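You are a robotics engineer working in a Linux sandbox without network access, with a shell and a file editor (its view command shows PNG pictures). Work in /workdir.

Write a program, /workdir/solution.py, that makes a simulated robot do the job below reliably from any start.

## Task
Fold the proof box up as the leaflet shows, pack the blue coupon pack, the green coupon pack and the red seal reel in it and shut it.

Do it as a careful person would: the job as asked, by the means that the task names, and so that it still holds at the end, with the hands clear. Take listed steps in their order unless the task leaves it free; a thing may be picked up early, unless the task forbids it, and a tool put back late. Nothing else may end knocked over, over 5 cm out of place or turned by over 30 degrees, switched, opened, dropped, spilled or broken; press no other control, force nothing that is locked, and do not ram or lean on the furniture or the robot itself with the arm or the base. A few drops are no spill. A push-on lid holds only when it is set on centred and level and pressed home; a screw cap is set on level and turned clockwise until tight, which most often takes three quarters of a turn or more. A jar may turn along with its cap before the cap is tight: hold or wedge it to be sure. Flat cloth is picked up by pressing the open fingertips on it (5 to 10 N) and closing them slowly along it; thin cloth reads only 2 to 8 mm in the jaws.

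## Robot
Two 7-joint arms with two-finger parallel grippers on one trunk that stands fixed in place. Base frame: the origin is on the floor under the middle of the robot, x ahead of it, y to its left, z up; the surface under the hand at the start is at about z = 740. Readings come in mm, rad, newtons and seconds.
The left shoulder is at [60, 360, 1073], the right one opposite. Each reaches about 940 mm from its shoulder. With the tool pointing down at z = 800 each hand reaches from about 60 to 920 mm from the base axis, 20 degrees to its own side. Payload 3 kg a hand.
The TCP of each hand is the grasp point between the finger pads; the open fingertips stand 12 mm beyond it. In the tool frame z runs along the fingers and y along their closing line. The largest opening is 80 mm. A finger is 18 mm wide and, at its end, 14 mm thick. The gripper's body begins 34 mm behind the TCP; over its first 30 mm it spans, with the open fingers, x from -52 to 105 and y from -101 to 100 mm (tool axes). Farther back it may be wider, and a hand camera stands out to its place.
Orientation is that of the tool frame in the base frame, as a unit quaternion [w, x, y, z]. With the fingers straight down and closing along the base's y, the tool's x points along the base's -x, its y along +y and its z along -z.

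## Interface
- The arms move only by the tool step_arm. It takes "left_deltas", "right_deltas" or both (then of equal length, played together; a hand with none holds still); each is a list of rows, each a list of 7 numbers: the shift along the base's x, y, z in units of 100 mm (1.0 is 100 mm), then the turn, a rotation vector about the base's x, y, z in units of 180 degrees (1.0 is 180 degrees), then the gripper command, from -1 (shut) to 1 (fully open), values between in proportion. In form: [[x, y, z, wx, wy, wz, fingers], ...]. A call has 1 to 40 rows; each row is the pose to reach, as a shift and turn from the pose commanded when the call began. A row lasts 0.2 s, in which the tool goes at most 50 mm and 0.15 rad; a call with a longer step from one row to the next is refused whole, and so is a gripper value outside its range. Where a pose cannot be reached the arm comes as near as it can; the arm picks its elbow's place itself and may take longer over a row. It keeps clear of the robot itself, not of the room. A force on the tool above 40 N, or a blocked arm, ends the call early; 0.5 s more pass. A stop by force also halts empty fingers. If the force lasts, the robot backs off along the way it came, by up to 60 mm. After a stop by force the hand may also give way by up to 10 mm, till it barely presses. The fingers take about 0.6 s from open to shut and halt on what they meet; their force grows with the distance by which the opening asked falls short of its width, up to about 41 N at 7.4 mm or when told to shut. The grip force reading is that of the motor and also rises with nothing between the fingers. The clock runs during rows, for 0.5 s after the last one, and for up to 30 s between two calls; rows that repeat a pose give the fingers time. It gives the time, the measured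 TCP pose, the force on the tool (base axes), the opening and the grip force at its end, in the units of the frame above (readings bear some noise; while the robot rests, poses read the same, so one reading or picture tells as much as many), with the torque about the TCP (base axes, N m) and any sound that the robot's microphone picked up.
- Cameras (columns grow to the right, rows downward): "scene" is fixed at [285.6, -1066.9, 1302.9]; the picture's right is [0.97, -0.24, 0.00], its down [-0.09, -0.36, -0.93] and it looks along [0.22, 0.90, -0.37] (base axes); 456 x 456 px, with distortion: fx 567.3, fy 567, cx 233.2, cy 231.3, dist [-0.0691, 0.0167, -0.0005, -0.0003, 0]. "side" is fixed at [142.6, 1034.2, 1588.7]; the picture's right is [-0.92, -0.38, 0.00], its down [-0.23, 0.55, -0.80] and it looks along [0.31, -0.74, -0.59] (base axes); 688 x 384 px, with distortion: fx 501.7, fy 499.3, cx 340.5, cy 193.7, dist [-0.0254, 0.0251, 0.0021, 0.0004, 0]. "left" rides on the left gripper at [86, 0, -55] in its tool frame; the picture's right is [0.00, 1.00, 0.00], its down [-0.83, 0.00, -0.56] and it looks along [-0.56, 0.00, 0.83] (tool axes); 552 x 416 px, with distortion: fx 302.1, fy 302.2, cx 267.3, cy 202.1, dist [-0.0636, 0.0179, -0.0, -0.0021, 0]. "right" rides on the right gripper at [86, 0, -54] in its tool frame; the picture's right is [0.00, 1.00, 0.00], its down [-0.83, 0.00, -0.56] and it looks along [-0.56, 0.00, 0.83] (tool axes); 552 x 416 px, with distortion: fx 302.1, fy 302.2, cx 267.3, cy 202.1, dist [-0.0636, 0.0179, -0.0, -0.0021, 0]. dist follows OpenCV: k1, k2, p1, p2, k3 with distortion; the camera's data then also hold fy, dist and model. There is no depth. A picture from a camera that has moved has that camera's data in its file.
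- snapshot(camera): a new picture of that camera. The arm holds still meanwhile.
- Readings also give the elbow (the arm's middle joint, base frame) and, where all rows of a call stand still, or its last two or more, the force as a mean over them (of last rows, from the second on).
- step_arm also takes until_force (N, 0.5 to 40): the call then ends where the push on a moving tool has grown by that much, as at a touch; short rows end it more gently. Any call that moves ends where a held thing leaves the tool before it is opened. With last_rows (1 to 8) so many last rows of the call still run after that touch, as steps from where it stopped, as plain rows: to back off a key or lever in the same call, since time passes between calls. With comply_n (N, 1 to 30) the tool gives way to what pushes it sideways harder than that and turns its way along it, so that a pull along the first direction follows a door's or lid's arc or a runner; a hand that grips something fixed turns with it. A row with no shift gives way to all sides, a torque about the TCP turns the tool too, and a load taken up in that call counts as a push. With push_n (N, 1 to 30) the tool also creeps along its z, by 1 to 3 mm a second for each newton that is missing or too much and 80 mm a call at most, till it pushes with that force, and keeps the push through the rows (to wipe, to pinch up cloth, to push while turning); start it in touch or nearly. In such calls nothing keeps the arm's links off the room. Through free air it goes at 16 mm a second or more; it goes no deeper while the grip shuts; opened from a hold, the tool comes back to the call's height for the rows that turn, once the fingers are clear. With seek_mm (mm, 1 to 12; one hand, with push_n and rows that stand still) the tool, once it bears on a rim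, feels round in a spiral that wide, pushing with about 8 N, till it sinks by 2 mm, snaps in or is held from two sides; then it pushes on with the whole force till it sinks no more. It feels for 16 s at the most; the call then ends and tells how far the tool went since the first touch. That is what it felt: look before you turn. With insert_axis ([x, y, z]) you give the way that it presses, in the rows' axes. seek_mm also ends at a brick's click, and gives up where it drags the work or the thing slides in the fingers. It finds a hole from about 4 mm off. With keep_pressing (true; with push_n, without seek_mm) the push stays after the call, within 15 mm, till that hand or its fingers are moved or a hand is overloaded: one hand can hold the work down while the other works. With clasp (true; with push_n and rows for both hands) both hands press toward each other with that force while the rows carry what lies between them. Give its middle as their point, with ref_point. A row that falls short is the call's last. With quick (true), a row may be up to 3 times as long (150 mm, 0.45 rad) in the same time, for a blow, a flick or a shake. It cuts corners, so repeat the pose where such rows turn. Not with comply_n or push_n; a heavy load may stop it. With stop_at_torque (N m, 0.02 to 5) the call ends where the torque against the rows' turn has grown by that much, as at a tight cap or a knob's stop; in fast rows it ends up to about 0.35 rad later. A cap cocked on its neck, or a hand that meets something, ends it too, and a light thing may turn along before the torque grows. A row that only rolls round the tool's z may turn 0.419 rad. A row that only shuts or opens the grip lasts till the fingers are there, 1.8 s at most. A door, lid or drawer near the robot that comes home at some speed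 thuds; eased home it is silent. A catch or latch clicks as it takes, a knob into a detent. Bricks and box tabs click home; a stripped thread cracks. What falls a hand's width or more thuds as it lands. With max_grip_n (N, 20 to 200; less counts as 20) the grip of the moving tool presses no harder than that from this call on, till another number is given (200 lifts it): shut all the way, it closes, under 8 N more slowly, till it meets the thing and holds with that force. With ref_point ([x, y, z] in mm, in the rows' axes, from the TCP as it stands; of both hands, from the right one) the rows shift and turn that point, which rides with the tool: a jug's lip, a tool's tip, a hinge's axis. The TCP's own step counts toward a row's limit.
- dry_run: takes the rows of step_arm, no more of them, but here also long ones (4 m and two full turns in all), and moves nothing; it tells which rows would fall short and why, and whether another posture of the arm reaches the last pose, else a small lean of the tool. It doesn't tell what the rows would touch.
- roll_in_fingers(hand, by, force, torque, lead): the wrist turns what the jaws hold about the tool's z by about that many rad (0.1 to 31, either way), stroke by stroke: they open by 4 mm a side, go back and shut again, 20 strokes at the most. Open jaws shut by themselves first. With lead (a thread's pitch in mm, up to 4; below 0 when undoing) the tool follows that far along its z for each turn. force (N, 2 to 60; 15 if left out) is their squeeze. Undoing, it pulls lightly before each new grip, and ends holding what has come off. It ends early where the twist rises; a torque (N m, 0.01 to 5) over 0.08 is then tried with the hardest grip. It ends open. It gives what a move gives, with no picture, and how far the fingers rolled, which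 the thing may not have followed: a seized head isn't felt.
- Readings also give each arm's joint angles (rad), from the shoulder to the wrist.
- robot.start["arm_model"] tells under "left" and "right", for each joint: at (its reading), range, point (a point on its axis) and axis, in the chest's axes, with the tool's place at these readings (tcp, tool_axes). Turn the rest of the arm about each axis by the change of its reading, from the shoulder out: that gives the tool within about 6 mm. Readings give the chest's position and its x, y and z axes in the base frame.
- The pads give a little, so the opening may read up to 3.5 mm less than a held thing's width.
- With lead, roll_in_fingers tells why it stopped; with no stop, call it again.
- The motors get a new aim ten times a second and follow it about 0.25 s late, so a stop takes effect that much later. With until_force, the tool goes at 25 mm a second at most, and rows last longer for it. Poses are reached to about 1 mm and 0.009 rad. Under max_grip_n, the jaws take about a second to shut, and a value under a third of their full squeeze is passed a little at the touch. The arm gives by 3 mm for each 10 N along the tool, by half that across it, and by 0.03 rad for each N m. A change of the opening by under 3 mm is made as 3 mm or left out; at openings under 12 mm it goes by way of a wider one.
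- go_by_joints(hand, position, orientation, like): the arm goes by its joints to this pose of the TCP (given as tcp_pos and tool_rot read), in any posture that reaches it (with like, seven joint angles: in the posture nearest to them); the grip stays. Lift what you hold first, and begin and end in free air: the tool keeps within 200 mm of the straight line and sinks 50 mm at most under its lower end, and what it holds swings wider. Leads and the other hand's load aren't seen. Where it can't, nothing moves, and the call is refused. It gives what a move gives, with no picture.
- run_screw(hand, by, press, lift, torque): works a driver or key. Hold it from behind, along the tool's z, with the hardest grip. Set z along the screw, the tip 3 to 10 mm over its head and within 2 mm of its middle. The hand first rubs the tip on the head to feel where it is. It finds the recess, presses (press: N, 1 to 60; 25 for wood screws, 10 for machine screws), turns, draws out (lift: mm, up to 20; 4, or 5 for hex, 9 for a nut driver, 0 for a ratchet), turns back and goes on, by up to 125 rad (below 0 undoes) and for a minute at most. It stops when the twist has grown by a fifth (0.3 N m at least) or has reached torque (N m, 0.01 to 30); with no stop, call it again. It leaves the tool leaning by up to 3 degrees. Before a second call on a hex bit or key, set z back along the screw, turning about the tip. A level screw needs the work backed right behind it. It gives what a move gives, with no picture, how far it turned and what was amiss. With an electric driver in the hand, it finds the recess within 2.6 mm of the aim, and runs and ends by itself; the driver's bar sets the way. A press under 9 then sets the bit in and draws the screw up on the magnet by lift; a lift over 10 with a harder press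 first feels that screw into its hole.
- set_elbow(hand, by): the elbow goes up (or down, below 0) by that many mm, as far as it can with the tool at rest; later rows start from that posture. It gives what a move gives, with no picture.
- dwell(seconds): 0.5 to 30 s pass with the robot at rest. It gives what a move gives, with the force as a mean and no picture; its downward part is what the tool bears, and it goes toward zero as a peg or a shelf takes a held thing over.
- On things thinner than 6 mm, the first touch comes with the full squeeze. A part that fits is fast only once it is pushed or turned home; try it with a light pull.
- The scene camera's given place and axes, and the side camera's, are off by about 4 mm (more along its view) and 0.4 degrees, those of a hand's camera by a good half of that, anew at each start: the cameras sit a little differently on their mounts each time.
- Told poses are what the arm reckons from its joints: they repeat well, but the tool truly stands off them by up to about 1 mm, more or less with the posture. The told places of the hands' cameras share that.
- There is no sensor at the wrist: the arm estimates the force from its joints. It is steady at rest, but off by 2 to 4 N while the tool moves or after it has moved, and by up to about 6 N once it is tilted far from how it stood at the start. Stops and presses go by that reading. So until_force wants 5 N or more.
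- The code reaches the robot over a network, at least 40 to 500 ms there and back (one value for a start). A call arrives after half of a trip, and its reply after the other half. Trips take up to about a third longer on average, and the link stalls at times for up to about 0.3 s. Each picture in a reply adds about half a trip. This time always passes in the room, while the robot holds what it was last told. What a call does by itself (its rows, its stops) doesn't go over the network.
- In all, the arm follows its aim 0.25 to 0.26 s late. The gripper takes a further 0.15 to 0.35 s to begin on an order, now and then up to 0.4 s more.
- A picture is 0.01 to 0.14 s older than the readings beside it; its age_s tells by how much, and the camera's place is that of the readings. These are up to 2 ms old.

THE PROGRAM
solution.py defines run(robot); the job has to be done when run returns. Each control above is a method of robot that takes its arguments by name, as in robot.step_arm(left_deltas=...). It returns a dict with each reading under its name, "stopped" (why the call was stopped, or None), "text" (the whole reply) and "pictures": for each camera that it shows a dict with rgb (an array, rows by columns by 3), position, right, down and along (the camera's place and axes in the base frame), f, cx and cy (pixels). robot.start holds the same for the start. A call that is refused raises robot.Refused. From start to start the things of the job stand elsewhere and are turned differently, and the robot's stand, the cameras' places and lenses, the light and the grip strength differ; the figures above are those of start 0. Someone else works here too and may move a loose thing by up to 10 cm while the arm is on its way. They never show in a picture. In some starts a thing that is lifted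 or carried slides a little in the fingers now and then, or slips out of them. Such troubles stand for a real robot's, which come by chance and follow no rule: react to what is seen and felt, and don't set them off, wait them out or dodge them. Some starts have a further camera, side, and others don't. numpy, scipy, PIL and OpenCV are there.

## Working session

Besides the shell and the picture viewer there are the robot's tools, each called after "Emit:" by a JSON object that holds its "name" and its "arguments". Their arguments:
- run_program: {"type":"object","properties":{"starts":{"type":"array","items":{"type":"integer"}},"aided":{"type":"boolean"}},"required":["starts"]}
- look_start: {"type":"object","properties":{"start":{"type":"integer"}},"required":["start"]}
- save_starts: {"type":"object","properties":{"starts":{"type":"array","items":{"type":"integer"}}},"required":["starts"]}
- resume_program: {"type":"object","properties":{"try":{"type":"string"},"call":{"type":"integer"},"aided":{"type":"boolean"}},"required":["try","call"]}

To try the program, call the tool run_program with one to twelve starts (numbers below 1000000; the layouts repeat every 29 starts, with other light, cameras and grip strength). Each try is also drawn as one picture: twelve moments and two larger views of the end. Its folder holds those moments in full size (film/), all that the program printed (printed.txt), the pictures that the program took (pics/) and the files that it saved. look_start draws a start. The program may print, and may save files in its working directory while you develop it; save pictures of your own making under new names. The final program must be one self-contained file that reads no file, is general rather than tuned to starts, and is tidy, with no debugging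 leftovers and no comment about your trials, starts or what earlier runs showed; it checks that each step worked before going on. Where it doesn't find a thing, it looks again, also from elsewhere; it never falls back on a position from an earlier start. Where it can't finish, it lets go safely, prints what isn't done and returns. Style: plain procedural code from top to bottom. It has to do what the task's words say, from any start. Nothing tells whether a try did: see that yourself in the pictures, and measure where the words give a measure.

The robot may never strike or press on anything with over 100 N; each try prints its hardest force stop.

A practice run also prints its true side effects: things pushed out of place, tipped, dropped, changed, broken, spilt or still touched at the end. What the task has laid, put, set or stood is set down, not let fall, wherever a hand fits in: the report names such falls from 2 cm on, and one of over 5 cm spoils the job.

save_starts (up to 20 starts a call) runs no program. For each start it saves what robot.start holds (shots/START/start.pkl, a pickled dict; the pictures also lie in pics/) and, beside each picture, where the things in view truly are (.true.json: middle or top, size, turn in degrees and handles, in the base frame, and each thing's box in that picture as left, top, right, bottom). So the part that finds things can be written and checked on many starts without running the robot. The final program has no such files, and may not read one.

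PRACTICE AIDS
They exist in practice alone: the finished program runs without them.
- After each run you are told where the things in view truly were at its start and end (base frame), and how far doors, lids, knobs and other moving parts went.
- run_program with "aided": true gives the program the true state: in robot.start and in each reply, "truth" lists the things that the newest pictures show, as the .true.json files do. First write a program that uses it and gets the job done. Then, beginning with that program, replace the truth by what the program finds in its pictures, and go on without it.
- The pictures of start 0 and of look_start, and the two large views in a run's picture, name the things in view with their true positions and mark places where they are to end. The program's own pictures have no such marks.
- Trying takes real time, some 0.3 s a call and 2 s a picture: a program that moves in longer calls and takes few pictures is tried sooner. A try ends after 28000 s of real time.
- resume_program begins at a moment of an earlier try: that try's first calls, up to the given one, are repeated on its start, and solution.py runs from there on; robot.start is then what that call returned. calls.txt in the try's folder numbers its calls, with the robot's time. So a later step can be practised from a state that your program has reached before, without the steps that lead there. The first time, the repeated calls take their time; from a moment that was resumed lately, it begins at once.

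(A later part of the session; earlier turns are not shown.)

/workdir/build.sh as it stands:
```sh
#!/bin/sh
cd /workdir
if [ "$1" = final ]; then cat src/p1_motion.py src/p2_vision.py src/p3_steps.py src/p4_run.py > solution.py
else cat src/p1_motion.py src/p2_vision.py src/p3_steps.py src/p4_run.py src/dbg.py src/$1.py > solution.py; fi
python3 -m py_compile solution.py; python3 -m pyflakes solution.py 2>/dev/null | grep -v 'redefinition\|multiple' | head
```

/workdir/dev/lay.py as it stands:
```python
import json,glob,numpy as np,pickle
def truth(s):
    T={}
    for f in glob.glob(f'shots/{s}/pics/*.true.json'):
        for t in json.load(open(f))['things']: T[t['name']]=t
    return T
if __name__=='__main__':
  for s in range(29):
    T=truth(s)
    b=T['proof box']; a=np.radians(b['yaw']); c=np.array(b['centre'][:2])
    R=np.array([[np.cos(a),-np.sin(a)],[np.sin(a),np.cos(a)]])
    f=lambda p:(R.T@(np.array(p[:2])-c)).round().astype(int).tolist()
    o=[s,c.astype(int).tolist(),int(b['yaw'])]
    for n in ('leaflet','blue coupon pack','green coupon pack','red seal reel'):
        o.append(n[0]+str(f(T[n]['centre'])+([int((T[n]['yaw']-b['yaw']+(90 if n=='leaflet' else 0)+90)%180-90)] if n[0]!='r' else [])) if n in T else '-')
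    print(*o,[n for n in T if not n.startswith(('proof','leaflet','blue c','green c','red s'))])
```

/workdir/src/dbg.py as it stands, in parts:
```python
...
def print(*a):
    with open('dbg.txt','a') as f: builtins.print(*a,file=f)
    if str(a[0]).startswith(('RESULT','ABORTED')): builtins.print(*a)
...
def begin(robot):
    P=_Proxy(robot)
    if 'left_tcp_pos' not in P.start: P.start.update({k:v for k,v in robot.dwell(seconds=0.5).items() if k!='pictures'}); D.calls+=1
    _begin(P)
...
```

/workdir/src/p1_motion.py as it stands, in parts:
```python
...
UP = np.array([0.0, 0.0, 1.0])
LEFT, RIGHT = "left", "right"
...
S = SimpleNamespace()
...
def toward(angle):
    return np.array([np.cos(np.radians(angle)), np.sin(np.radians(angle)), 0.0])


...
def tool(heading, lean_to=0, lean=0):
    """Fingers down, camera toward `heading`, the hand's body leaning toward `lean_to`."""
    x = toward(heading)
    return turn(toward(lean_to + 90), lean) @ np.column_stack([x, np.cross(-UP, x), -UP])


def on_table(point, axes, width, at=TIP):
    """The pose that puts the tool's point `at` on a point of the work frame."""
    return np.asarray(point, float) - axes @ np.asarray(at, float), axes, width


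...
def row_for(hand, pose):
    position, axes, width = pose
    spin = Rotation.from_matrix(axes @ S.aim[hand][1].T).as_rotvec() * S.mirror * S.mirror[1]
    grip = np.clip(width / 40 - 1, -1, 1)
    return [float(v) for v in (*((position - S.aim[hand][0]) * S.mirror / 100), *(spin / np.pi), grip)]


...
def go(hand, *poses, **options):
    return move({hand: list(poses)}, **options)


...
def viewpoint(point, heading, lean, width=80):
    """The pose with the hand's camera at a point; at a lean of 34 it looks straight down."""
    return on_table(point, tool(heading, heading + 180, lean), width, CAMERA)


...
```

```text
truly, at the end (base frame, mm): proof box middle [515.0, -119.0, 741.0], turned 1.0 degrees; blue coupon pack middle [539.0, -75.0, 753.0], turned -179.0 degrees; proof box inside top [515.0, -117.0, 743.0], turned 1.0 degrees; red seal reel middle [462.0, -121.0, 754.0], turned 129.0 degrees; proof box wall top middle [517.0, -202.0, 790.0], turned to 88.4 degrees (shut 90.0, open 0.0); proof box lid middle [515.0, -111.0, 790.0], turned to 92.5 degrees (shut 90.0, open 0.0); proof box lid flap middle [517.0, -194.0, 770.0], turned to 87.0 degrees (shut 90.0, open 0.0); proof box inner wall middle [517.0, -198.0, 766.0], turned to 90.8 degrees (shut 90.0, open 0.0); proof box front wall middle [517.0, -205.0, 766.0], turned to 89.4 degrees (shut 90.0, open 0.0); proof box right front ear middle [580.0, -200.0, 766.0], turned to 89.6 degrees (shut 90.0, open 0.0); proof box left front ear middle [454.0, -204.0, 766.0], turned to 89.6 degrees (shut 90.0, open 0.0); proof box right lid wing middle [602.0, -112.0, 771.0], turned to 89.2 degrees (shut 90.0, open 0.0); proof box right side middle [607.0, -116.0, 766.0], turned to 89.2 degrees (shut 90.0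, open 0.0); proof box left lid wing middle [427.0, -117.0, 771.0], turned to 88.9 degrees (shut 90.0, open 0.0); proof box left side middle [423.0, -121.0, 766.0], turned to 89.2 degrees (shut 90.0, open 0.0); proof box back wall middle [513.0, -31.0, 766.0], turned to 87.3 degrees (shut 90.0, open 0.0)
truly, parts that move: proof box wall top turns from 90 (shut) to 0 (open) degrees: -0 at the start, -0 to 97.2 on the way, 88.4 at the end; proof box inner wall turns from 90 (shut) to 0 (open) degrees: -0 at the start, -0 to 108 on the way, 90.8 at the end; proof box front wall turns from 90 (shut) to 0 (open) degrees: -0 at the start, -0 to 91.3 on the way, 89.4 at the end; proof box right front ear turns from 90 (shut) to 0 (open) degrees: -0 at the start, -23.6 to 143.6 on the way, 89.6 at the end; proof box left front ear turns from 90 (shut) to 0 (open) degrees: -0 at the start, -24.4 to 144 on the way, 89.6 at the end; proof box right side turns from 90 (shut) to 0 (open) degrees: 0 at the start, 0 to 144.6 on the way, 89.2 at the end; proof box left side turns from 90 (shut) to 0 (open) degrees: 0 at the start, 0 to 144.9 on the way, 89.2 at the end; proof box right lid wing turns from 90 (shut) to 0 (open) degrees: 0 at the start, 0 to 151.6 on the way, 89.2 at the end
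RESULT None

start 13: the program ran to its end; ended at 850 s after 475 calls; force stops 1, the hardest at 40 N; side effects: none; picture: runs/091_start13/film.png
truly, at the start (base frame, mm): proof box middle [529.0, 58.0, 741.0], turned -32.0 degrees; blue coupon pack middle [503.0, 404.0, 750.0], turned -140.0 degrees; proof box inside top [530.0, 59.0, 743.0], turned -32.0 degrees; green coupon pack middle [721.0, 444.0, 750.0], turned 40.0 degrees; red seal reel middle [553.0, -217.0, 751.0], turned 156.0 degrees; proof box left lid wing middle [557.0, 299.0, 741.0], turned to 0.0 degrees (shut 90.0, open 0.0); proof box lid flap middle [699.0, 325.0, 741.0], turned to 0.0 degrees (shut 90.0, open 0.0); leaflet middle [860.0, -70.0, 873.0], turned -93.0 degrees; proof box lid middle [645.0, 240.0, 741.0], turned to 0.0 degrees (shut 90.0, open 0.0); proof box left back ear middle [490.0, 212.0, 741.0], turned to 0.0 degrees (shut 90.0, open 0.0); proof box right front ear middle [566.0, -99.0, 741.0], turned to -0.0 degrees (shut 90.0, open 0.0); proof box right side middle [626.0, -4.0, 741.0], turned to 0.0 degrees (shut 90.0, open 0.0); proof box back wall middle [588.0, 151.0, 741.0], turned to -0.0 degrees (shut 90.0, open 0.0); proof box right lid wing middle [736.0, 186.0, 741.0], turned to 0.0 degrees (shut 90.0, open 0.0); proof box front wall middle [469.0, -36.0, 741.0], turned to -0.0 degrees (shut 90.0, open 0.0); proof box left side middle [431.0, 120.0, 741.0], turned to 0.0 degrees (shut 90.0, open 0.0)
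truly, at the end (base frame, mm): proof box middle [511.0, -112.0, 741.0], turned 0.0 degrees; blue coupon pack middle [537.0, -68.0, 753.0], turned -179.0 degrees; proof box inside top [511.0, -110.0, 743.0], turned 0.0 degrees; green coupon pack middle [539.0, -139.0, 753.0], turned 0.0 degrees; red seal reel middle [459.0, -114.0, 754.0], turned 158.0 degrees; proof box wall top middle [512.0, -195.0, 790.0], turned to 87.6 degrees (shut 90.0, open 0.0); proof box lid middle [511.0, -105.0, 789.0], turned to 92.6 degrees (shut 90.0, open 0.0); proof box lid flap middle [512.0, -187.0, 770.0], turned to 86.9 degrees (shut 90.0, open 0.0); proof box inner wall middle [512.0, -191.0, 766.0], turned to 91.6 degrees (shut 90.0, open 0.0); proof box front wall middle [512.0, -199.0, 766.0], turned to 89.4 degrees (shut 90.0, open 0.0); proof box right front ear middle [574.0, -195.0, 766.0], turned to 89.6 degrees (shut 90.0, open 0.0); proof box right lid wing middle [599.0, -107.0, 771.0], turned to 89.1 degrees (shut 90.0, open 0.0); proof box left front ear middle [449.0, -195.0, 766.0], turned to 89.6 degrees (shut 90.0, open 0.0); proof box right side middle [603.0, -111.0, 766.0], turned to 89.2 degrees (shut 90.0, open 0.0); proof box left lid wing middle [424.0, -108.0, 771.0], turned to 88.9 degrees (shut 90.0, open 0.0); proof box left side middle [420.0, -112.0, 766.0], turned to 89.2 degrees (shut 90.0, open 0.0)
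truly, parts that move: proof box left lid wing turns from 90 (shut) to 0 (open) degrees: 0 at the start, 0 to 151.7 on the way, 88.9 at the end; proof box lid flap turns from 90 (shut) to 0 (open) degrees: 0 at the start, 0 to 120.5 on the way, 86.9 at the end; proof box lid turns from 90 (shut) to 0 (open) degrees: 0 at the start, -0.2 to 92.6 on the way, 92.6 at the end; proof box left back ear turns from 90 (shut) to 0 (open) degrees: 0 at the start, -22.8 to 152.1 on the way, 89.4 at the end; proof box right front ear turns from 90 (shut) to 0 (open) degrees: -0 at the start, -24 to 145.5 on the way, 89.6 at the end; proof box right side turns from 90 (shut) to 0 (open) degrees: 0 at the start, 0 to 144.7 on the way, 89.2 at the end; proof box back wall turns from 90 (shut) to 0 (open) degrees: -0 at the start, -0.6 to 90.5 on the way, 87.3 at the end; proof box right lid wing turns from 90 (shut) to 0 (open) degrees: 0 at the start, 0 to 152 on the way, 89.1 at the end
RESULT None
```

```bash
cd /workdir; for s in 4 19 26 1; do echo "== $s"; grep -v "sight\|go_by\|click" runs/091_start$s/dbg.txt | tail -n 16 | cut -c1-260; done
```

```text
== 4
#406 persist: [ 577.  -115.3    2.1] err [1.  0.1 0.6] | bw=1 lid=7 flap=67 nw=90 fw=90 | TRUE 
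#409 pack: [ 577.  -115.3    2.1] err [1.1 0.1 0.6] | bw=1 lid=7 flap=67 nw=90 fw=90 | TRUE 
#439 pack: [ 577.1 -115.3    2.1] err [1.2 0.1 0.6] | bw=1 lid=7 flap=66 nw=91 fw=91 | TRUE 
  #448 [854] persist/shut/swing_lid stopped in row 16 (left hand): the force on the tool passed its limit at 58 N (the readings are from ('l', [580.0, -44.0, 886.0], [-1.3, 1.1, 1.8])
shut: stopped in row 16 (left hand): the force on the tool passed its limit at 58 N (the readings are from after the stop); the commanded pose is now the measured one
  TROUBLE 448 [('shut', 1207), ('swing_lid', 1181), ('go', 176), ('move', 171)]
#457 persist: [ 578.9 -132.7    1.7] err [1.2 0.4 0.4] | bw=9 lid=31 flap=90 nw=90 fw=91 | TRUE lid=30
  #466 [890] persist/shut/swing_lid stopped in row 16 (left hand): the force on the tool passed its limit at 54 N (the readings are from ('l', [582.0, -68.0, 881.0], [-1.1, 0.7, -0.1])
shut: stopped in row 16 (left hand): the force on the tool passed its limit at 54 N (the readings are from after the stop); the commanded pose is now the measured one
  TROUBLE 466 [('shut', 1207), ('swing_lid', 1181), ('go', 176), ('move', 171)]
#475 persist: [ 578.8 -152.8    1.7] err [1.1 0.4 0.4] | bw=10 lid=30 flap=92 nw=91 fw=92 | TRUE iw=88 wt=91
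  #484 [926] persist/shut/swing_lid stopped in row 16 (left hand): the force on the tool passed its limit at 47 N (the readings are from ('l', [583.0, -87.0, 884.0], [-0.3, 3.3, 3.8])
shut: stopped in row 16 (left hand): the force on the tool passed its limit at 47 N (the readings are from after the stop); the commanded pose is now the measured one
  TROUBLE 484 [('shut', 1207), ('swing_lid', 1181), ('go', 176), ('move', 171)]
#494 persist: [ 583.5 -162.2    1.5] err [1.8 0.1 0.6] | bw=10 lid=30 flap=68 nw=91 fw=92 | TRUE 
RESULT the lid is not shut
== 19
#406 pack: [ 506.7 -116.1    0.8] err [ 1.3 -1.8  0.4] | bw=6 lid=1 flap=70 nw=97 fw=92 | TRUE 
#409 pack: [ 506.9 -116.3    0.8] err [ 1.5 -2.   0.4] | bw=6 lid=1 flap=69 nw=97 fw=92 | TRUE 
#431 pack: [ 506.9 -116.2    0.8] err [ 1.6 -1.8  0.4] | bw=6 lid=1 flap=70 nw=97 fw=92 | TRUE 
  #440 [738] persist/shut/swing_lid stopped in row 16 (left hand): the force on the tool passed its limit at 41 N (the readings are from ('l', [509.0, -58.0, 871.0], [1.7, 2.5, 3.1])
shut: stopped in row 16 (left hand): the force on the tool passed its limit at 41 N (the readings are from after the stop); the commanded pose is now the measured one
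  TROUBLE 440 [('shut', 1207), ('swing_lid', 1181), ('go', 176), ('move', 171)]
#450 persist: [ 511.2 -122.5   -0. ] err [ 1.9 -1.9 -0.4] | bw=16 lid=19 flap=71 nw=91 fw=92 | TRUE lid=23
  #459 [770] persist/shut/swing_lid stopped in row 16 (left hand): the force on the tool passed its limit at 50 N (the readings are from ('l', [516.0, -61.0, 875.0], [1.2, 0.8, 0.9])
shut: stopped in row 16 (left hand): the force on the tool passed its limit at 50 N (the readings are from after the stop); the commanded pose is now the measured one
  TROUBLE 459 [('shut', 1207), ('swing_lid', 1181), ('go', 176), ('move', 171)]
#468 persist: [ 514.3 -127.8   -0.2] err [ 2.  -1.7 -0.1] | bw=17 lid=21 flap=71 nw=90 fw=92 | TRUE 
  #477 [801] persist/shut/swing_lid stopped in row 16 (left hand): the force on the tool passed its limit at 45 N (the readings are from ('l', [518.0, -68.0, 873.0], [0.8, 1.6, 1.8])
shut: stopped in row 16 (left hand): the force on the tool passed its limit at 45 N (the readings are from after the stop); the commanded pose is now the measured one
  TROUBLE 477 [('shut', 1207), ('swing_lid', 1181), ('go', 176), ('move', 171)]
#486 persist: [ 516.9 -132.9   -0.4] err [ 1.7 -1.8 -0.3] | bw=19 lid=21 flap=71 nw=90 fw=93 | TRUE 
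RESULT the lid is not shut
== 26
#427 pack: [ 579.3 -118.9   -0.4] err [ 1.7 -1.3 -0. ] | bw=1 lid=7 flap=64 nw=91 fw=91 | TRUE 
#430 pack: [ 579.1 -118.8   -0.4] err [ 1.5 -1.2 -0.1] | bw=1 lid=7 flap=64 nw=91 fw=91 | TRUE 
#450 pack: [ 579.3 -118.7   -0.4] err [ 1.6 -1.  -0. ] | bw=1 lid=7 flap=64 nw=91 fw=91 | TRUE 
  #459 [744] persist/shut/swing_lid stopped in row 16 (left hand): the force on the tool passed its limit at 64 N (the readings are from ('l', [585.0, -43.0, 890.0], [-1.8, 0.8, 2.1])
shut: stopped in row 16 (left hand): the force on the tool passed its limit at 64 N (the readings are from after the stop); the commanded pose is now the measured one
  TROUBLE 459 [('shut', 1207), ('swing_lid', 1181), ('go', 176), ('move', 171)]
#468 persist: [ 583.3 -130.5   -1. ] err [ 1.1 -1.1  0.1] | bw=11 lid=29 flap=71 nw=90 fw=91 | TRUE lid=31
  #477 [775] persist/shut/swing_lid stopped in row 16 (left hand): the force on the tool passed its limit at 54 N (the readings are from ('l', [588.0, -64.0, 879.0], [-3.5, -2.2, 0.5])
shut: stopped in row 16 (left hand): the force on the tool passed its limit at 54 N (the readings are from after the stop); the commanded pose is now the measured one
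  TROUBLE 477 [('shut', 1207), ('swing_lid', 1181), ('go', 176), ('move', 171)]
#486 persist: [ 585.4 -159.6   -0.8] err [ 1.6 -0.9  0. ] | bw=9 lid=31 flap=71 nw=90 fw=90 | TRUE 
  #495 [805] persist/shut/swing_lid stopped in row 16 (left hand): the force on the tool passed its limit at 60 N (the readings are from ('l', [592.0, -90.0, 886.0], [-2.8, -0.9, 3.6])
shut: stopped in row 16 (left hand): the force on the tool passed its limit at 60 N (the readings are from after the stop); the commanded pose is now the measured one
  TROUBLE 495 [('shut', 1207), ('swing_lid', 1181), ('go', 176), ('move', 171)]
#504 persist: [ 587.8 -174.4   -0.9] err [ 1.5 -1.   0. ] | bw=11 lid=28 flap=71 nw=90 fw=90 | TRUE 
RESULT the lid is not shut
== 1
#419 fold_flap: [ 440.5 -115.4    0.8] err [ 1.8 -1.7  0.5] | bw=7 lid=1 flap=67 nw=103 fw=93 | TRUE lf=70
#423 pack: [ 440.5 -115.     0.8] err [ 1.8 -1.4  0.5] | bw=6 lid=2 flap=67 nw=102 fw=93 | TRUE 
  #429 [738] persist/pack/pick  left hand out of reach, approached as far as the arm can: row 1 (row 1: the arm would meet the robot's body; short by 12.0 mm and 0.0 rad) ('l', [324.0, 471.0, 811.0], [-0.5, -1.5, -2.7])
pack blue coupon pack: a pose is out of reach
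  TROUBLE 429 [('pack', 747), ('pick', 715), ('go', 176), ('move', 171)]
#438 persist: [ 440.4 -115.     0.8] err [ 1.7 -1.3  0.5] | bw=6 lid=2 flap=67 nw=101 fw=93 | TRUE 
#441 pack: [ 440.3 -115.1    0.8] err [ 1.7 -1.5  0.5] | bw=7 lid=2 flap=67 nw=101 fw=93 | TRUE 
  #447 [763] persist/pack/pick  left hand out of reach, approached as far as the arm can: row 1 (row 1: joint 4 at its end (1 is at the shoulder); short by 15.0 mm and 0.0 rad) ('l', [324.0, 472.0, 813.0], [-0.8, -0.1, -1.2])
pack blue coupon pack: a pose is out of reach
  TROUBLE 447 [('pack', 747), ('pick', 715), ('go', 176), ('move', 171)]
#456 persist: [ 440.5 -115.3    0.9] err [ 1.9 -1.7  0.6] | bw=6 lid=2 flap=66 nw=101 fw=92 | TRUE 
#459 pack: [ 440.6 -115.3    0.9] err [ 2.  -1.7  0.6] | bw=7 lid=1 flap=67 nw=100 fw=93 | TRUE 
  #465 [787] persist/pack/pick  left hand out of reach, approached as far as the arm can: row 1 (row 1: the arm would meet the robot's body; short by 13.0 mm and 0.0 rad) ('l', [324.0, 471.0, 812.0], [-2.3, 0.1, -0.9])
pack blue coupon pack: a pose is out of reach
  TROUBLE 465 [('pack', 747), ('pick', 715), ('go', 176), ('move', 171)]
ABORTED
```

```bash
cd /workdir && for s in 3 18 16 25 7 13 4 19 26 1; do echo "== $s"; grep -n "TROUBLE\|^[a-z]* [a-z ]*:\|stop\|force\|thud\|reach" runs/091_start$s/dbg.txt | grep -v "^.*stock" | head -8 | cut -c1-250; done
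```

```text
== 3
11:  #202 [368] persist/roll_front/latch stopped in row 12 (right hand): the force on the tool changed by as much as was asked; the commanded heard: click, click ('r', [575.0, -203.0, 758.0], [0.9, -2.2, 2.2])
== 18
4:park red seal reel: the red seal reel has moved
5:  TROUBLE 20 [('park', 788), ('pick', 714)]
10:  #99 [166] fold_lengthwise/fold/let_up stopped in row 3 (right hand): the force on the tool passed its limit at 40 N (the readings are from ('r', [612.0, -113.0, 757.0], [-0.1, 1.1, 0.1])
11:fold side near side: stopped in row 3 (right hand): the force on the tool passed its limit at 40 N (the readings are from after the stop); the commanded pose is now the measured one
12:  TROUBLE 99 [('fold_side', 951), ('fold_lengthwise', 941), ('fold', 927), ('let_up', 198), ('go', 176), ('move', 171)]
18:  #220 [390] persist/roll_front/let_up stopped in row 1 (right hand): the held thing left the tool; the commanded pose is now the measured  ('l', [582.0, 82.0, 758.0], [-0.5, 0.4, 2.0])
19:  #227 [403] persist/roll_front/latch stopped in row 10 (right hand): the force on the tool changed by as much as was asked; the commanded heard: click, click ('r', [577.0, -195.0, 762.0], [1.2, -0.1, 2.4])
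== 16
4:  #24 [38] persist/park/set_down stopped in row 3 (left hand): the held thing left the tool; the commanded pose is now the measured o ('l', [740.0, 271.0, 789.0], [-0.7, -2.6, 0.7])
5:park blue coupon pack: stopped in row 3 (left hand): the held thing left the tool; the commanded pose is now the measured one
6:  TROUBLE 24 [('park', 789), ('set_down', 729), ('go', 176), ('move', 171)]
18:  #238 [422] do_the_job/persist/roll_front stopped in row 15 (right hand): the held thing left the tool; the commanded pose is now the measured ('r', [503.0, -183.0, 767.0], [0.5, 1.1, 1.4])
19:  #245 [436] persist/roll_front/latch stopped in row 10 (right hand): the force on the tool changed by as much as was asked; the commanded heard: click, click ('r', [505.0, -190.0, 757.0], [-1.9, 0.7, 0.2])
== 25
10:  #175 [278] do_the_job/persist/roll_front stopped in row 15 (right hand): the held thing left the tool; the commanded pose is now the measured ('r', [457.0, -191.0, 767.0], [1.1, -0.8, 2.0])
11:  #182 [292] persist/roll_front/latch stopped in row 9 (right hand): the force on the tool changed by as much as was asked; the commanded  heard: click, click ('r', [456.0, -199.0, 759.0], [-0.6, -1.8, 0.3])
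14:  #202 [321] fold_back_wall/start_lid/pry stopped in row 5 (right hand): the force on the tool passed its limit at 40 N (the readings are from ('l', [469.0, 231.0, 753.0], [2.0, 0.5, -1.1])
15:fold back wall: stopped in row 5 (right hand): the force on the tool passed its limit at 40 N (the readings are from after the stop); the commanded pose is now the measured one
16:  TROUBLE 202 [('fold_back_wall', 1143), ('start_lid', 1128), ('pry', 888), ('go', 176), ('move', 171)]
== 7
11:  #199 [364] persist/roll_front/latch stopped in row 11 (right hand): the force on the tool changed by as much as was asked; the commanded heard: click, click ('r', [512.0, -200.0, 758.0], [-0.6, -1.0, 3.6])
== 13
7:  #91 [151] fold_lengthwise/fold/let_up stopped in row 2 (right hand): the force on the tool passed its limit at 40 N (the readings are from ('r', [550.0, -120.0, 758.0], [0.1, 0.4, 0.7])
8:fold side near side: stopped in row 2 (right hand): the force on the tool passed its limit at 40 N (the readings are from after the stop); the commanded pose is now the measured one
9:  TROUBLE 91 [('fold_side', 951), ('fold_lengthwise', 941), ('fold', 927), ('let_up', 198), ('go', 176), ('move', 171)]
15:  #217 [387] persist/roll_front/latch stopped in row 10 (right hand): the force on the tool changed by as much as was asked; the commanded heard: click, click ('r', [511.0, -203.0, 758.0], [-1.4, 2.6, 2.6])
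== 4
11:  #193 [376] persist/roll_front/let_up stopped in row 1 (right hand): the held thing left the tool; the commanded pose is now the measured  ('l', [568.0, 81.0, 758.0], [0.2, -0.5, 0.8])
12:  #200 [390] persist/roll_front/latch stopped in row 12 (right hand): the force on the tool changed by as much as was asked; the commanded heard: click, click ('r', [576.0, -197.0, 758.0], [1.8, 0.7, 3.3])
30:  #398 [770] persist/pack/set_down stopped in row 6 (right hand): the held thing left the tool; the commanded pose is now the measured  ('r', [544.0, -406.0, 826.0], [3.9, 1.2, -0.7])
31:pack red seal reel: stopped in row 6 (right hand): the held thing left the tool; the commanded pose is now the measured one
32:  TROUBLE 398 [('pack', 749), ('set_down', 729), ('go', 176), ('move', 171)]
38:  #448 [854] persist/shut/swing_lid stopped in row 16 (left hand): the force on the tool passed its limit at 58 N (the readings are from ('l', [580.0, -44.0, 886.0], [-1.3, 1.1, 1.8])
39:shut: stopped in row 16 (left hand): the force on the tool passed its limit at 58 N (the readings are from after the stop); the commanded pose is now the measured one
40:  TROUBLE 448 [('shut', 1207), ('swing_lid', 1181), ('go', 176), ('move', 171)]
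== 19
12:  #207 [344] do_the_job/persist/roll_front stopped in row 15 (right hand): the held thing left the tool; the commanded pose is now the measured ('r', [509.0, -185.0, 767.0], [0.6, 0.1, -1.0])
13:  #214 [357] persist/roll_front/latch stopped in row 10 (right hand): the force on the tool changed by as much as was asked; the commanded heard: click, click ('r', [510.0, -194.0, 758.0], [-0.3, -0.3, -0.4])
35:  #440 [738] persist/shut/swing_lid stopped in row 16 (left hand): the force on the tool passed its limit at 41 N (the readings are from ('l', [509.0, -58.0, 871.0], [1.7, 2.5, 3.1])
36:shut: stopped in row 16 (left hand): the force on the tool passed its limit at 41 N (the readings are from after the stop); the commanded pose is now the measured one
37:  TROUBLE 440 [('shut', 1207), ('swing_lid', 1181), ('go', 176), ('move', 171)]
40:  #459 [770] persist/shut/swing_lid stopped in row 16 (left hand): the force on the tool passed its limit at 50 N (the readings are from ('l', [516.0, -61.0, 875.0], [1.2, 0.8, 0.9])
41:shut: stopped in row 16 (left hand): the force on the tool passed its limit at 50 N (the readings are from after the stop); the commanded pose is now the measured one
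42:  TROUBLE 459 [('shut', 1207), ('swing_lid', 1181), ('go', 176), ('move', 171)]
== 26
5:  #38 [52] persist/park/set_down stopped in row 2 (right hand): the held thing left the tool; the commanded pose is now the measured  ('r', [596.0, -349.0, 788.0], [0.1, 0.1, -0.5])
6:park red seal reel: stopped in row 2 (right hand): the held thing left the tool; the commanded pose is now the measured one
7:  TROUBLE 38 [('park', 789), ('set_down', 728), ('go', 176), ('move', 171)]
16:  #236 [373] persist/roll_front/let_up stopped in row 4 (right hand): the held thing left the tool; the commanded pose is now the measured  ('l', [577.0, 78.0, 764.0], [0.2, -1.5, -0.3])
17:  #242 [384] persist/roll_front/latch stopped in row 12 (right hand): the force on the tool changed by as much as was asked; the commanded heard: click, click ('r', [575.0, -200.0, 758.0], [-0.3, -1.0, 0.1])
37:  #459 [744] persist/shut/swing_lid stopped in row 16 (left hand): the force on the tool passed its limit at 64 N (the readings are from ('l', [585.0, -43.0, 890.0], [-1.8, 0.8, 2.1])
38:shut: stopped in row 16 (left hand): the force on the tool passed its limit at 64 N (the readings are from after the stop); the commanded pose is now the measured one
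39:  TROUBLE 459 [('shut', 1207), ('swing_lid', 1181), ('go', 176), ('move', 171)]
== 1
4:park red seal reel: the red seal reel has moved
5:  TROUBLE 17 [('park', 788), ('pick', 714)]
16:  #223 [379] persist/roll_front/latch stopped in row 10 (right hand): the force on the tool changed by as much as was asked; the commanded heard: click, click ('r', [440.0, -199.0, 758.0], [-0.3, 1.0, 1.3])
19:  #252 [420] persist/fold_back_wall/start_lid stopped in row 10 (right hand): the force on the tool passed its limit at 40 N (the readings are fro ('l', [442.0, 197.0, 846.0], [-0.9, 0.3, -2.1])
20:fold back wall: stopped in row 10 (right hand): the force on the tool passed its limit at 40 N (the readings are from after the stop); the commanded pose is now the measured one
21:  TROUBLE 252 [('fold_back_wall', 1143), ('start_lid', 1131), ('go', 176), ('move', 171)]
39:  #429 [738] persist/pack/pick  left hand out of reach, approached as far as the arm can: row 1 (row 1: the arm would meet the robot's body; short by 12.0 mm and 0.0 rad) ('l', [324.0, 471.0, 811.0], [-0.5, -1.5, -2.7])
40:pack blue coupon pack: a pose is out of reach
```

```bash
cd /workdir && sed -n '/^def shut/,/^def is_shut/p' runs/074_start27/solution.py; cat runs/079_start27/dbg.txt | cut -c1-200 | head -30; sed -n '/^def shut/,/^def is_shut/p' runs/080_start27/solution.py;  cat runs/080_start27/dbg.txt | cut -c1-200 | head -30
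```

```text
def shut():
    hold_tray()
    bear = start_lid(164, 28)

    def swing(*angles, **options):
        go(LEFT, *[bear(angle, np.interp(angle, [60, 135], [18, 105])) for angle in angles], **options)

    def before_flap(y, height):
        return on_box((0, y, height), tool(270, 270, 40), 80, (-9, 0, 12))

    swing(*range(40, 131, 10), step=25)
    let_up(RIGHT, -6)
    go(RIGHT, before_flap(-125, 72))
    swing(140, 150, 158, 164, step=6)
    go(RIGHT, before_flap(-100, 68), before_flap(-74, 68), step=4)
    swing(173, step=2)
    go(RIGHT, before_flap(-125, 72))
    swing(180, step=2, until_force=20)
    touch(LEFT, shifted(LEFT, -UP * 12), push=20)
    wait(10)
    let_up(LEFT)
    S.angles.update(LID_STATES[-1], flap=90)
    S.fixed.update(("flap", *WINGS))
    locate()


def is_shut():
  525 L1178 l bw 90.5 lid 35.9 lf None fwY [-89.9   1. ] flaphinge None L [ 47.4 100.1] [0.  5.8] R [-71.6  62.3] [ 0.3 22.7]
  527 L1179 r bw 90.5 lid 35.5 lf None fwY [-89.9   1. ] flaphinge None L [47.8 99.4] [0.4 4. ] R [-77.3  71. ] [ 1.1 -0.1]
  529 L1180 r bw 90.5 lid 35.1 lf None fwY [-90.9   1. ] flaphinge None L [47.9 99.4] [1.  3.9] R [-124.1   72.6] [0.7 2.1]
  531 L1181 l bw 90.5 lid 71.3 lf 64.4 fwY [-93.9   1. ] flaphinge [-75.9 100. ] L [30.5 67. ] [-1.2  3.4] R [-124.6   72.4] [-0.3  1.4]
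  533 L1182 r bw 90.5 lid 67.1 lf 106.3 fwY [-93.9   2. ] flaphinge [-71.9 112. ] L [31.3 70.5] [3.1 9.8] R [-73.9  68.1] [-2.8 -0.3]
  535 L1183 l bw 90.6 lid 67.7 lf 109.6 fwY [-96.9   2. ] flaphinge [-74.9 110. ] L [28.6 69.5] [ 6.2 24.9] R [-74.5  66. ] [-3.4 -5.2]
  537 L1184 r bw 89.9 lid 81.8 lf 64.7 fwY [-96.9   1. ] flaphinge [-84.9  73. ] L [27.5 58.7] [-0.2  4. ] R [-124.5   72.7] [0.6 3. ]
  539 L1185 l bw 90.5 lid 84.9 lf 46.6 fwY [-96.9   1. ] flaphinge [-86.9  62. ] L [26.4 56. ] [ 2.3 12.3] R [-124.5   72.6] [0.1 3.3]
  541 L1186 l bw 90.5 lid 84.7 lf 48.0 fwY [-96.9   1. ] flaphinge [-86.9  63. ] L [25.7 56.3] [0.4 4.5] R [-124.5   72.5] [-0.1  2.5]
  544 L1188 l bw 86.8 lid 71.4 lf 51.6 fwY [-96.9   1. ] flaphinge [-72.9 110. ] L [27.1 71.7] [-0.8  1.1] R [-124.6   72.4] [-0.2  2.5]
#548 shut: [ 565.9 -122.8    0.7] err [-0.5  2.9 -0.3] | bw=55 lid=48 | TRUE fw=89 iw=89 lfe=90 llw=88 ls=89 lid=51 lf=52 rfe=90 rlw=89 rs=89 wt=90
def shut():
    """Swings the lid over with one hand, while the other steers the flap in behind the front wall."""
    first_overlap = 85 if S.angles["back wall"] + S.angles["lid"] > 60 else 18
    hold_tray()
    bear = start_lid(164, 28)

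    def lid_at(*angles):
        return [bear(angle, np.interp(angle, [60, 130, 162], [first_overlap, 85, 100])) for angle in angles]

    def before_flap(y, height):
        return on_box((0, y, height), tool(270, 270, 40), 80, (-9, 0, 12))

    go(LEFT, *lid_at(*range(40, 131, 10)), step=25)
    let_up(RIGHT, -6)
    go(RIGHT, before_flap(-135, 90))
    go(LEFT, *lid_at(140, 150, 157), step=6)
    for y in (-70.5, -74.5, -66.5):
        go(LEFT, *lid_at(162), step=4)
        go(RIGHT, before_flap(-110, 90), before_flap(-86, 88), before_flap(y, 78), step=4)
        move({LEFT: lid_at(169, 173), RIGHT: [before_flap(y - 1, 66), before_flap(y - 14, 66)]}, step=2)
        go(RIGHT, before_flap(-135, 90))
        if not touch(LEFT, *lid_at(180), push=11) or tip(LEFT, (-9, 0, 12))[2] < 53:
            break
    touch(LEFT, shifted(LEFT, -UP * 14), push=20)
    wait(10)
    let_up(LEFT)
    S.angles.update(LID_STATES[-1], flap=90)
    S.fixed.update(("flap", *WINGS))
    locate()


def is_shut():
  525 L1180 l bw 90.5 lid 35.9 lf 64.6 fwY [-89.9   1. ] flaphinge [-13.9 181. ] L [ 38.9 112.2] [0.5 2.6] R [-71.   62.1] [ 1.6 22. ]
  #526 [889] shut/let_up/traced stopped in row 3 (right hand): the force on the tool passed its limit at 40 N (the readings are from ('r', [567.0, -200.0, 806.0], [-4.1, 0.3, 1.4])
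  527 L1181 r bw 90.5 lid 35.3 lf 64.6 fwY [-89.9   1. ] flaphinge [-12.9 182. ] L [ 39.3 111.9] [0.5 1.9] R [-71.7  62.7] [0.3 1.4]
T stopped in row 3 (right hand): the force on the tool passed its limit at 40 N (the readings are from after the stop); the commanded pose is now the measured one
```

```bash
cd /workdir && ls runs/091_start4/pics | grep scene; ls runs/091_start19/pics | grep scene;  ls runs/091_start26/pics | grep scene; python3 - <<'EOF'
import cv2,glob,numpy as np
ims=[]
for s in (4,19,26):
    fs=sorted(glob.glob(f'runs/091_start{s}/pics/*scene.png'))[-3:-1]
    for f in fs: ims.append(cv2.imread(f))
cv2.imwrite('dev/a.png',np.vstack([np.hstack(ims[0::2]),np.hstack(ims[1::2])]))
EOF
for s in 4 19 26 3 18 16 25 7 13; do grep "fold_back_wall:" runs/091_start$s/dbg.txt | cut -c1-200; done
```

```text
000_scene.json
000_scene.png
450_scene.json
450_scene.png
501_scene.json
501_scene.png
519_scene.json
519_scene.png
537_scene.json
537_scene.png
000_scene.json
000_scene.png
490_scene.json
490_scene.png
509_scene.json
509_scene.png
527_scene.json
527_scene.png
000_scene.json
000_scene.png
047_scene.json
047_scene.png
510_scene.json
510_scene.png
528_scene.json
528_scene.png
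546_scene.json
546_scene.png
#242 fold_back_wall: [ 573.2 -114.     1.5] err [0.9 0.9 0.3] | bw=0 lid=6 | TRUE lid=4
#256 fold_back_wall: [ 512.2 -110.2   -2.2] err [ 1.9 -1.1 -0.2] | bw=-1 lid=7 | TRUE lid=4
#283 fold_back_wall: [ 576.3 -113.9   -0.7] err [1.7 0.4 0.3] | bw=-2 lid=9 | TRUE lid=4
#244 fold_back_wall: [ 574.8 -122.1    0.2] err [-1.  -0.2  0.1] | bw=0 lid=5 | TRUE lid=4
#270 fold_back_wall: [ 578.3 -112.3   -1.2] err [0.5 0.4 0.2] | bw=0 lid=6 | TRUE lid=4
#288 fold_back_wall: [ 508.5 -108.6   -1.8] err [ 1.  -0.4 -0. ] | bw=-1 lid=7 | TRUE lid=4
#245 fold_back_wall: [ 459.3 -118.1   -1.6] err [-2.   0.3 -0. ] | bw=3 lid=1 | TRUE iw=88 lid=4
#241 fold_back_wall: [ 511.6 -118.3    0.9] err [ 1.2 -1.  -0.1] | bw=0 lid=6 | TRUE lid=4
#259 fold_back_wall: [ 517.1 -120.8   -3.2] err [ 0.9 -0.9  0. ] | bw=-1 lid=7 | TRUE lid=4
```

View /workdir/dev/a.png

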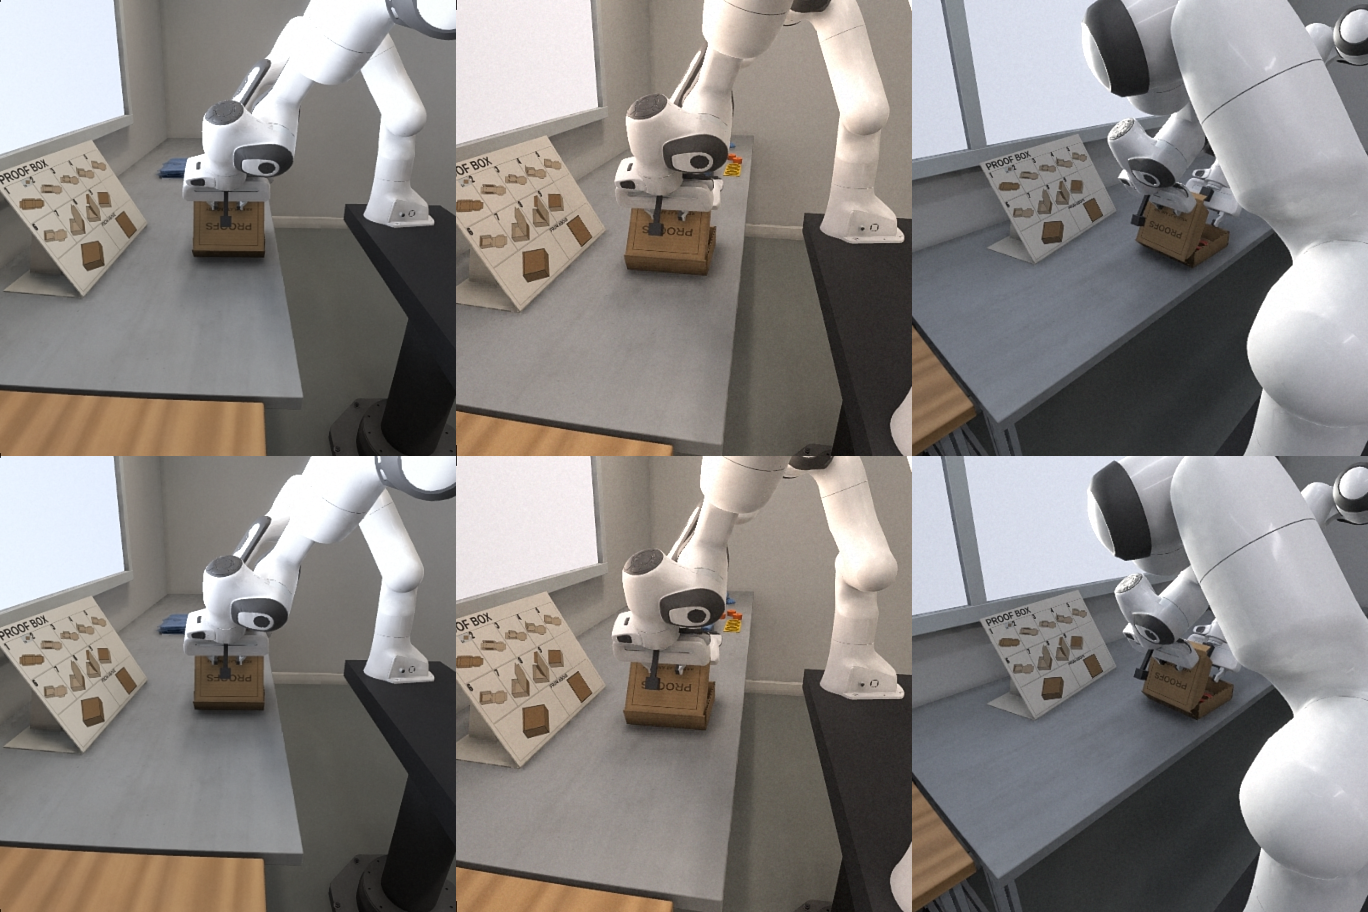

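```bash
cd /workdir && python3 - <<'EOF'
import sys; sys.path.insert(0,'dev')
from lay import truth; import numpy as np
for s in range(29):
    T=truth(s); o=[]
    for n in ('blue coupon pack','green coupon pack','red seal reel'):
        if n not in T: o.append('-'); continue
        p=np.array(T[n]['centre'][:2]); d=np.hypot(p[0]-60,abs(p[1])-360)
        o.append(f"{n[0]}({p[0]:.0f},{p[1]:.0f}) {d:.0f}"+('*' if d<340 or d>760 else ''))
    b=T['proof box']; print(s,[round(x) for x in b['centre'][:2]],round(b['yaw']),*o)
EOF
grep -n "has moved" -B2 -A6 runs/091_start18/dbg.txt runs/091_start1/dbg.txt | cut -c1-200
```

```text
0 [574, 46] -25 b(466,379) 406 g(727,391) 668 r(532,-254) 484
1 [389, 32] 3 b(322,469) 284* g(633,329) 574 r(572,-326) 513
2 [470, -186] -17 b(452,268) 403 g(488,413) 431 r(588,-457) 537
3 [687, -70] 11 b(582,476) 535 g(789,371) 729 r(589,-322) 530
4 [588, -153] 26 b(544,230) 501 g(838,262) 784* r(554,-556) 531
5 [540, -49] -14 b(476,323) 418 g(622,365) 562 r(596,-350) 536
6 [540, 8] 28 b(487,380) 427 g(756,292) 699 r(665,-329) 606
7 [498, -153] 30 b(459,312) 402 g(710,266) 657 r(542,-433) 487
8 [451, -193] -6 b(640,175) 609 g(509,319) 451 r(323,-419) 270*
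9 [449, -12] -20 b(780,338) 720 g(512,357) 452 r(530,-259) 481
10 [547, 122] -171 b(454,400) 396 g(602,393) 543 r(532,-312) 474
11 [628, -116] 0 b(494,314) 436 g(624,422) 567 r(526,-359) 466
12 [548, -133] 24 b(536,328) 477 g(809,259) 756 r(561,-519) 526
13 [529, 58] -32 b(503,404) 445 g(721,444) 666 r(553,-217) 513
14 [497, -33] -29 b(480,397) 422 g(646,411) 588 r(464,-294) 409
15 [541, -58] 2 b(508,329) 449 g(732,298) 675 r(470,-321) 412
16 [607, -224] -13 b(688,258) 636 g(484,260) 436 r(408,-412) 352
17 [546, -36] 39 b(479,384) 420 g(701,464) 649 r(600,-280) 546
18 [629, -157] -7 b(672,329) 613 g(772,292) 715 r(763,-362) 703
19 [505, -220] -15 b(445,232) 406 g(603,237) 557 r(636,-512) 596
20 [483, -173] 23 b(548,260) 498 g(411,228) 375 r(375,-402) 318*
21 [426, -175] -9 b(400,258) 355 g(611,285) 556 r(553,-418) 496
22 [510, -61] 1 b(430,335) 371 g(722,280) 667 r(462,-420) 406
23 [379, -131] -10 b(337,336) 278* g(329,477) 293* r(490,-344) 430
24 [457, -14] 3 b(438,463) 392 g(585,456) 534 r(471,-294) 416
25 [434, -100] -10 b(366,428) 313* g(599,350) 539 r(557,-405) 499
26 [654, -23] 2 b(647,390) 588 g(755,368) 695 r(597,-346) 537
27 [614, -26] 50 b(736,325) 677 g(519,465) 471 r(598,-354) 538
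28 [550, -106] 20 b(449,277) 398 g(453,384) 394 r(481,-380) 421
runs/091_start18/dbg.txt-2-stock: goal [ 570 -114    0] edge 448.0 {'blue': [669.0, 330.0], 'gree': [769.0, 296.0], 'red ': [760.0, -360.0]}
runs/091_start18/dbg.txt-3-  #17 sight red  [ 763.5 -361.6] 0 err (array([0.5, 0.4]), 751, -38)
runs/091_start18/dbg.txt:4:park red seal reel: the red seal reel has moved
runs/091_start18/dbg.txt-5-  TROUBLE 20 [('park', 788), ('pick', 714)]
runs/091_start18/dbg.txt-6-#28 persist: [ 629.8 -155.    -7.2] err [0.8 1.5 0.1] |  | TRUE 
runs/091_start18/dbg.txt-7-  #34 sight red  [ 728.7 -450.9] -90 err (array([-0.3, -0.9]), 751, 51)
runs/091_start18/dbg.txt-8-#56 slide_box: [ 571.8 -113.    -1. ] err [0.4 1.4 0.1] |  | TRUE 
runs/091_start18/dbg.txt-9-#69 calibrate_cameras: [ 571.8 -113.7   -1. ] err [0.3 0.8 0. ] |  | TRUE 
runs/091_start18/dbg.txt-10-  #99 [166] fold_lengthwise/fold/let_up stopped in row 3 (right hand): the force on the tool passed its limit at 40 N (the readings are from ('r', [612.0, -113.0, 757.0], [
--
runs/091_start1/dbg.txt-2-stock: goal [ 436. -114.    0.] edge 240.0 {'blue': [325.0, 463.0], 'gree': [632.0, 322.0], 'red ': [567.0, -328.0]}
runs/091_start1/dbg.txt-3-  #15 sight red  [ 570.5 -328. ] 0 err (array([-1.5, -2. ]), 751, 24)
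runs/091_start1/dbg.txt:4:park red seal reel: the red seal reel has moved
runs/091_start1/dbg.txt-5-  TROUBLE 17 [('park', 788), ('pick', 714)]
runs/091_start1/dbg.txt-6-#25 persist: [386.8  30.3   2.9] err [-2.4 -2.  -0.2] |  | TRUE 
runs/091_start1/dbg.txt-7-  #31 sight red  [ 655. -308.] -90 err (array([ 2., -1.]), 751, -64)
runs/091_start1/dbg.txt-8-#54 slide_box: [ 441.6 -120.9    0.2] err [-2.1 -2.1 -0.4] |  | TRUE 
runs/091_start1/dbg.txt-9-#67 calibrate_cameras: [ 445.3 -117.8    0.3] err [ 1.5  1.  -0.3] |  | TRUE 
runs/091_start1/dbg.txt-10-  #95 go_by_joints left 
```

```bash
cd /workdir && cat > src/t4.py <<'EOF'
def dry(ways):
    n=max(map(len,ways.values()))
    r=S.robot.r.dry_run(**{h+'_deltas':[row_for(h,p) for p in w+w[-1:]*(n-len(w))] for h,w in ways.items()})
    return r['text']
def run(robot):
    begin(robot)
    go(LEFT,viewpoint((330,450,210),180,34))
    first=True
    for lean in (0,6,12):
      for d in (230,250,270,290,310):
        for az in (0,22):
            p=np.array([60,360,0])+toward(az)*d; res=[]
            for h in range(-30,271,30):
                ax=tool(h,az,lean); mid=tool((180+h)/2)
                t=dry({LEFT:[on_table(p+UP*150,mid,80),on_table(p+UP*110,ax,80),on_table(p+UP*61,ax,80),on_table(p+UP*30,ax,80),on_table(p+UP*6,ax,80)]})
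                mm=re.findall(r'row (\d+): ([^;]*); short by ([\d.]+)',t)
                if first and mm: print(t); first=False
                res.append(f"{h}:"+(f"{max(float(c) for a,b,c in mm):.0f}{'b' if 'body' in mm[-1][1] else mm[-1][1][6]}" if mm else ('ok' if 'short' not in t else '?')))
            print(lean,d,az,*res)
    print(t)
EOF
./build.sh t4
```

```text
(no output)
```

Emit:
{"name": "run_program", "arguments": {"starts": [1]}}

```text
start 1: the program ran to its end; ended at 50 s after 331 calls; force stops 0; side effects: none; picture: runs/092_start1/film.png
truly, at the start (base frame, mm): proof box middle [389.0, 32.0, 741.0], turned 3.0 degrees; blue coupon pack middle [322.0, 469.0, 750.0], turned -134.0 degrees; proof box inside top [389.0, 34.0, 743.0], turned 3.0 degrees; green coupon pack middle [633.0, 329.0, 750.0], turned 9.0 degrees; red seal reel middle [572.0, -326.0, 751.0], turned 156.0 degrees; proof box right front ear middle [511.0, -74.0, 741.0], turned to -0.0 degrees (shut 90.0, open 0.0); proof box right lid wing middle [482.0, 257.0, 741.0], turned to 0.0 degrees (shut 90.0, open 0.0); proof box lid flap middle [372.0, 349.0, 741.0], turned to 0.0 degrees (shut 90.0, open 0.0); leaflet middle [756.0, 55.0, 873.0], turned -99.0 degrees; proof box inner wall middle [398.0, -133.0, 741.0], turned to 0.0 degrees (shut 90.0, open 0.0); proof box wall top middle [397.0, -106.0, 741.0], turned to -0.0 degrees (shut 90.0, open 0.0); proof box lid middle [377.0, 248.0, 741.0], turned to 0.0 degrees (shut 90.0, open 0.0); proof box front wall middle [395.0, -78.0, 741.0], turned to -0.0 degrees (shut 90.0, open 0.0); proof box right side middle [505.0, 39.0, 741.0], turned to 0.0 degrees (shut 90.0, open 0.0); proof box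 right back ear middle [498.0, 149.0, 741.0], turned to 0.0 degrees (shut 90.0, open 0.0); proof box back wall middle [383.0, 143.0, 741.0], turned to -0.0 degrees (shut 90.0, open 0.0)
truly, at the end (base frame, mm): proof box middle [389.0, 32.0, 741.0], turned 3.0 degrees; blue coupon pack middle [322.0, 469.0, 750.0], turned -134.0 degrees; proof box inside top [389.0, 34.0, 743.0], turned 3.0 degrees; green coupon pack middle [633.0, 329.0, 750.0], turned 9.0 degrees; red seal reel middle [572.0, -326.0, 751.0], turned 156.0 degrees; proof box lid flap middle [372.0, 349.0, 741.0], turned to 0.0 degrees (shut 90.0, open 0.0); proof box lid middle [377.0, 248.0, 741.0], turned to 0.0 degrees (shut 90.0, open 0.0); proof box right lid wing middle [482.0, 257.0, 741.0], turned to 0.0 degrees (shut 90.0, open 0.0); proof box left lid wing middle [272.0, 245.0, 741.0], turned to 0.0 degrees (shut 90.0, open 0.0); proof box right front ear middle [511.0, -74.0, 741.0], turned to -0.0 degrees (shut 90.0, open 0.0); proof box back wall middle [383.0, 143.0, 741.0], turned to -0.0 degrees (shut 90.0, open 0.0); proof box right back ear middle [498.0, 149.0, 741.0], turned to 0.0 degrees (shut 90.0, open 0.0); proof box left back ear middle [268.0, 136.0, 741.0], turned to 0.0 degrees (shut 90.0, open 0.0); leaflet middle [756.0, 55.0, 873.0], turned -99.0 degrees; proof box inner wall middle [398.0, -133.0, 741.0], turned to 0.0 degrees (shut 90.0, open 0.0); proof box wall top middle [397.0, -106.0, 741.0], turned to -0.0 degrees (shut 90.0, open 0.0)
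truly, parts that move: proof box right front ear turns from 90 (shut) to 0 (open) degrees: -0 at the start, -0 to -0 on the way, -0 at the end; proof box right lid wing turns from 90 (shut) to 0 (open) degrees: 0 at the start, 0 to 0 on the way, 0 at the end; proof box lid flap turns from 90 (shut) to 0 (open) degrees: 0 at the start, 0 to 0 on the way, 0 at the end; proof box inner wall turns from 90 (shut) to 0 (open) degrees: 0 at the start, 0 to 0 on the way, 0 at the end; proof box wall top turns from 90 (shut) to 0 (open) degrees: -0 at the start, -0 to -0 on the way, -0 at the end; proof box lid turns from 90 (shut) to 0 (open) degrees: 0 at the start, 0 to 0 on the way, 0 at the end; proof box front wall turns from 90 (shut) to 0 (open) degrees: -0 at the start, -0 to -0 on the way, -0 at the end; proof box right side turns from 90 (shut) to 0 (open) degrees: 0 at the start, 0 to 0 on the way, 0 at the end
```

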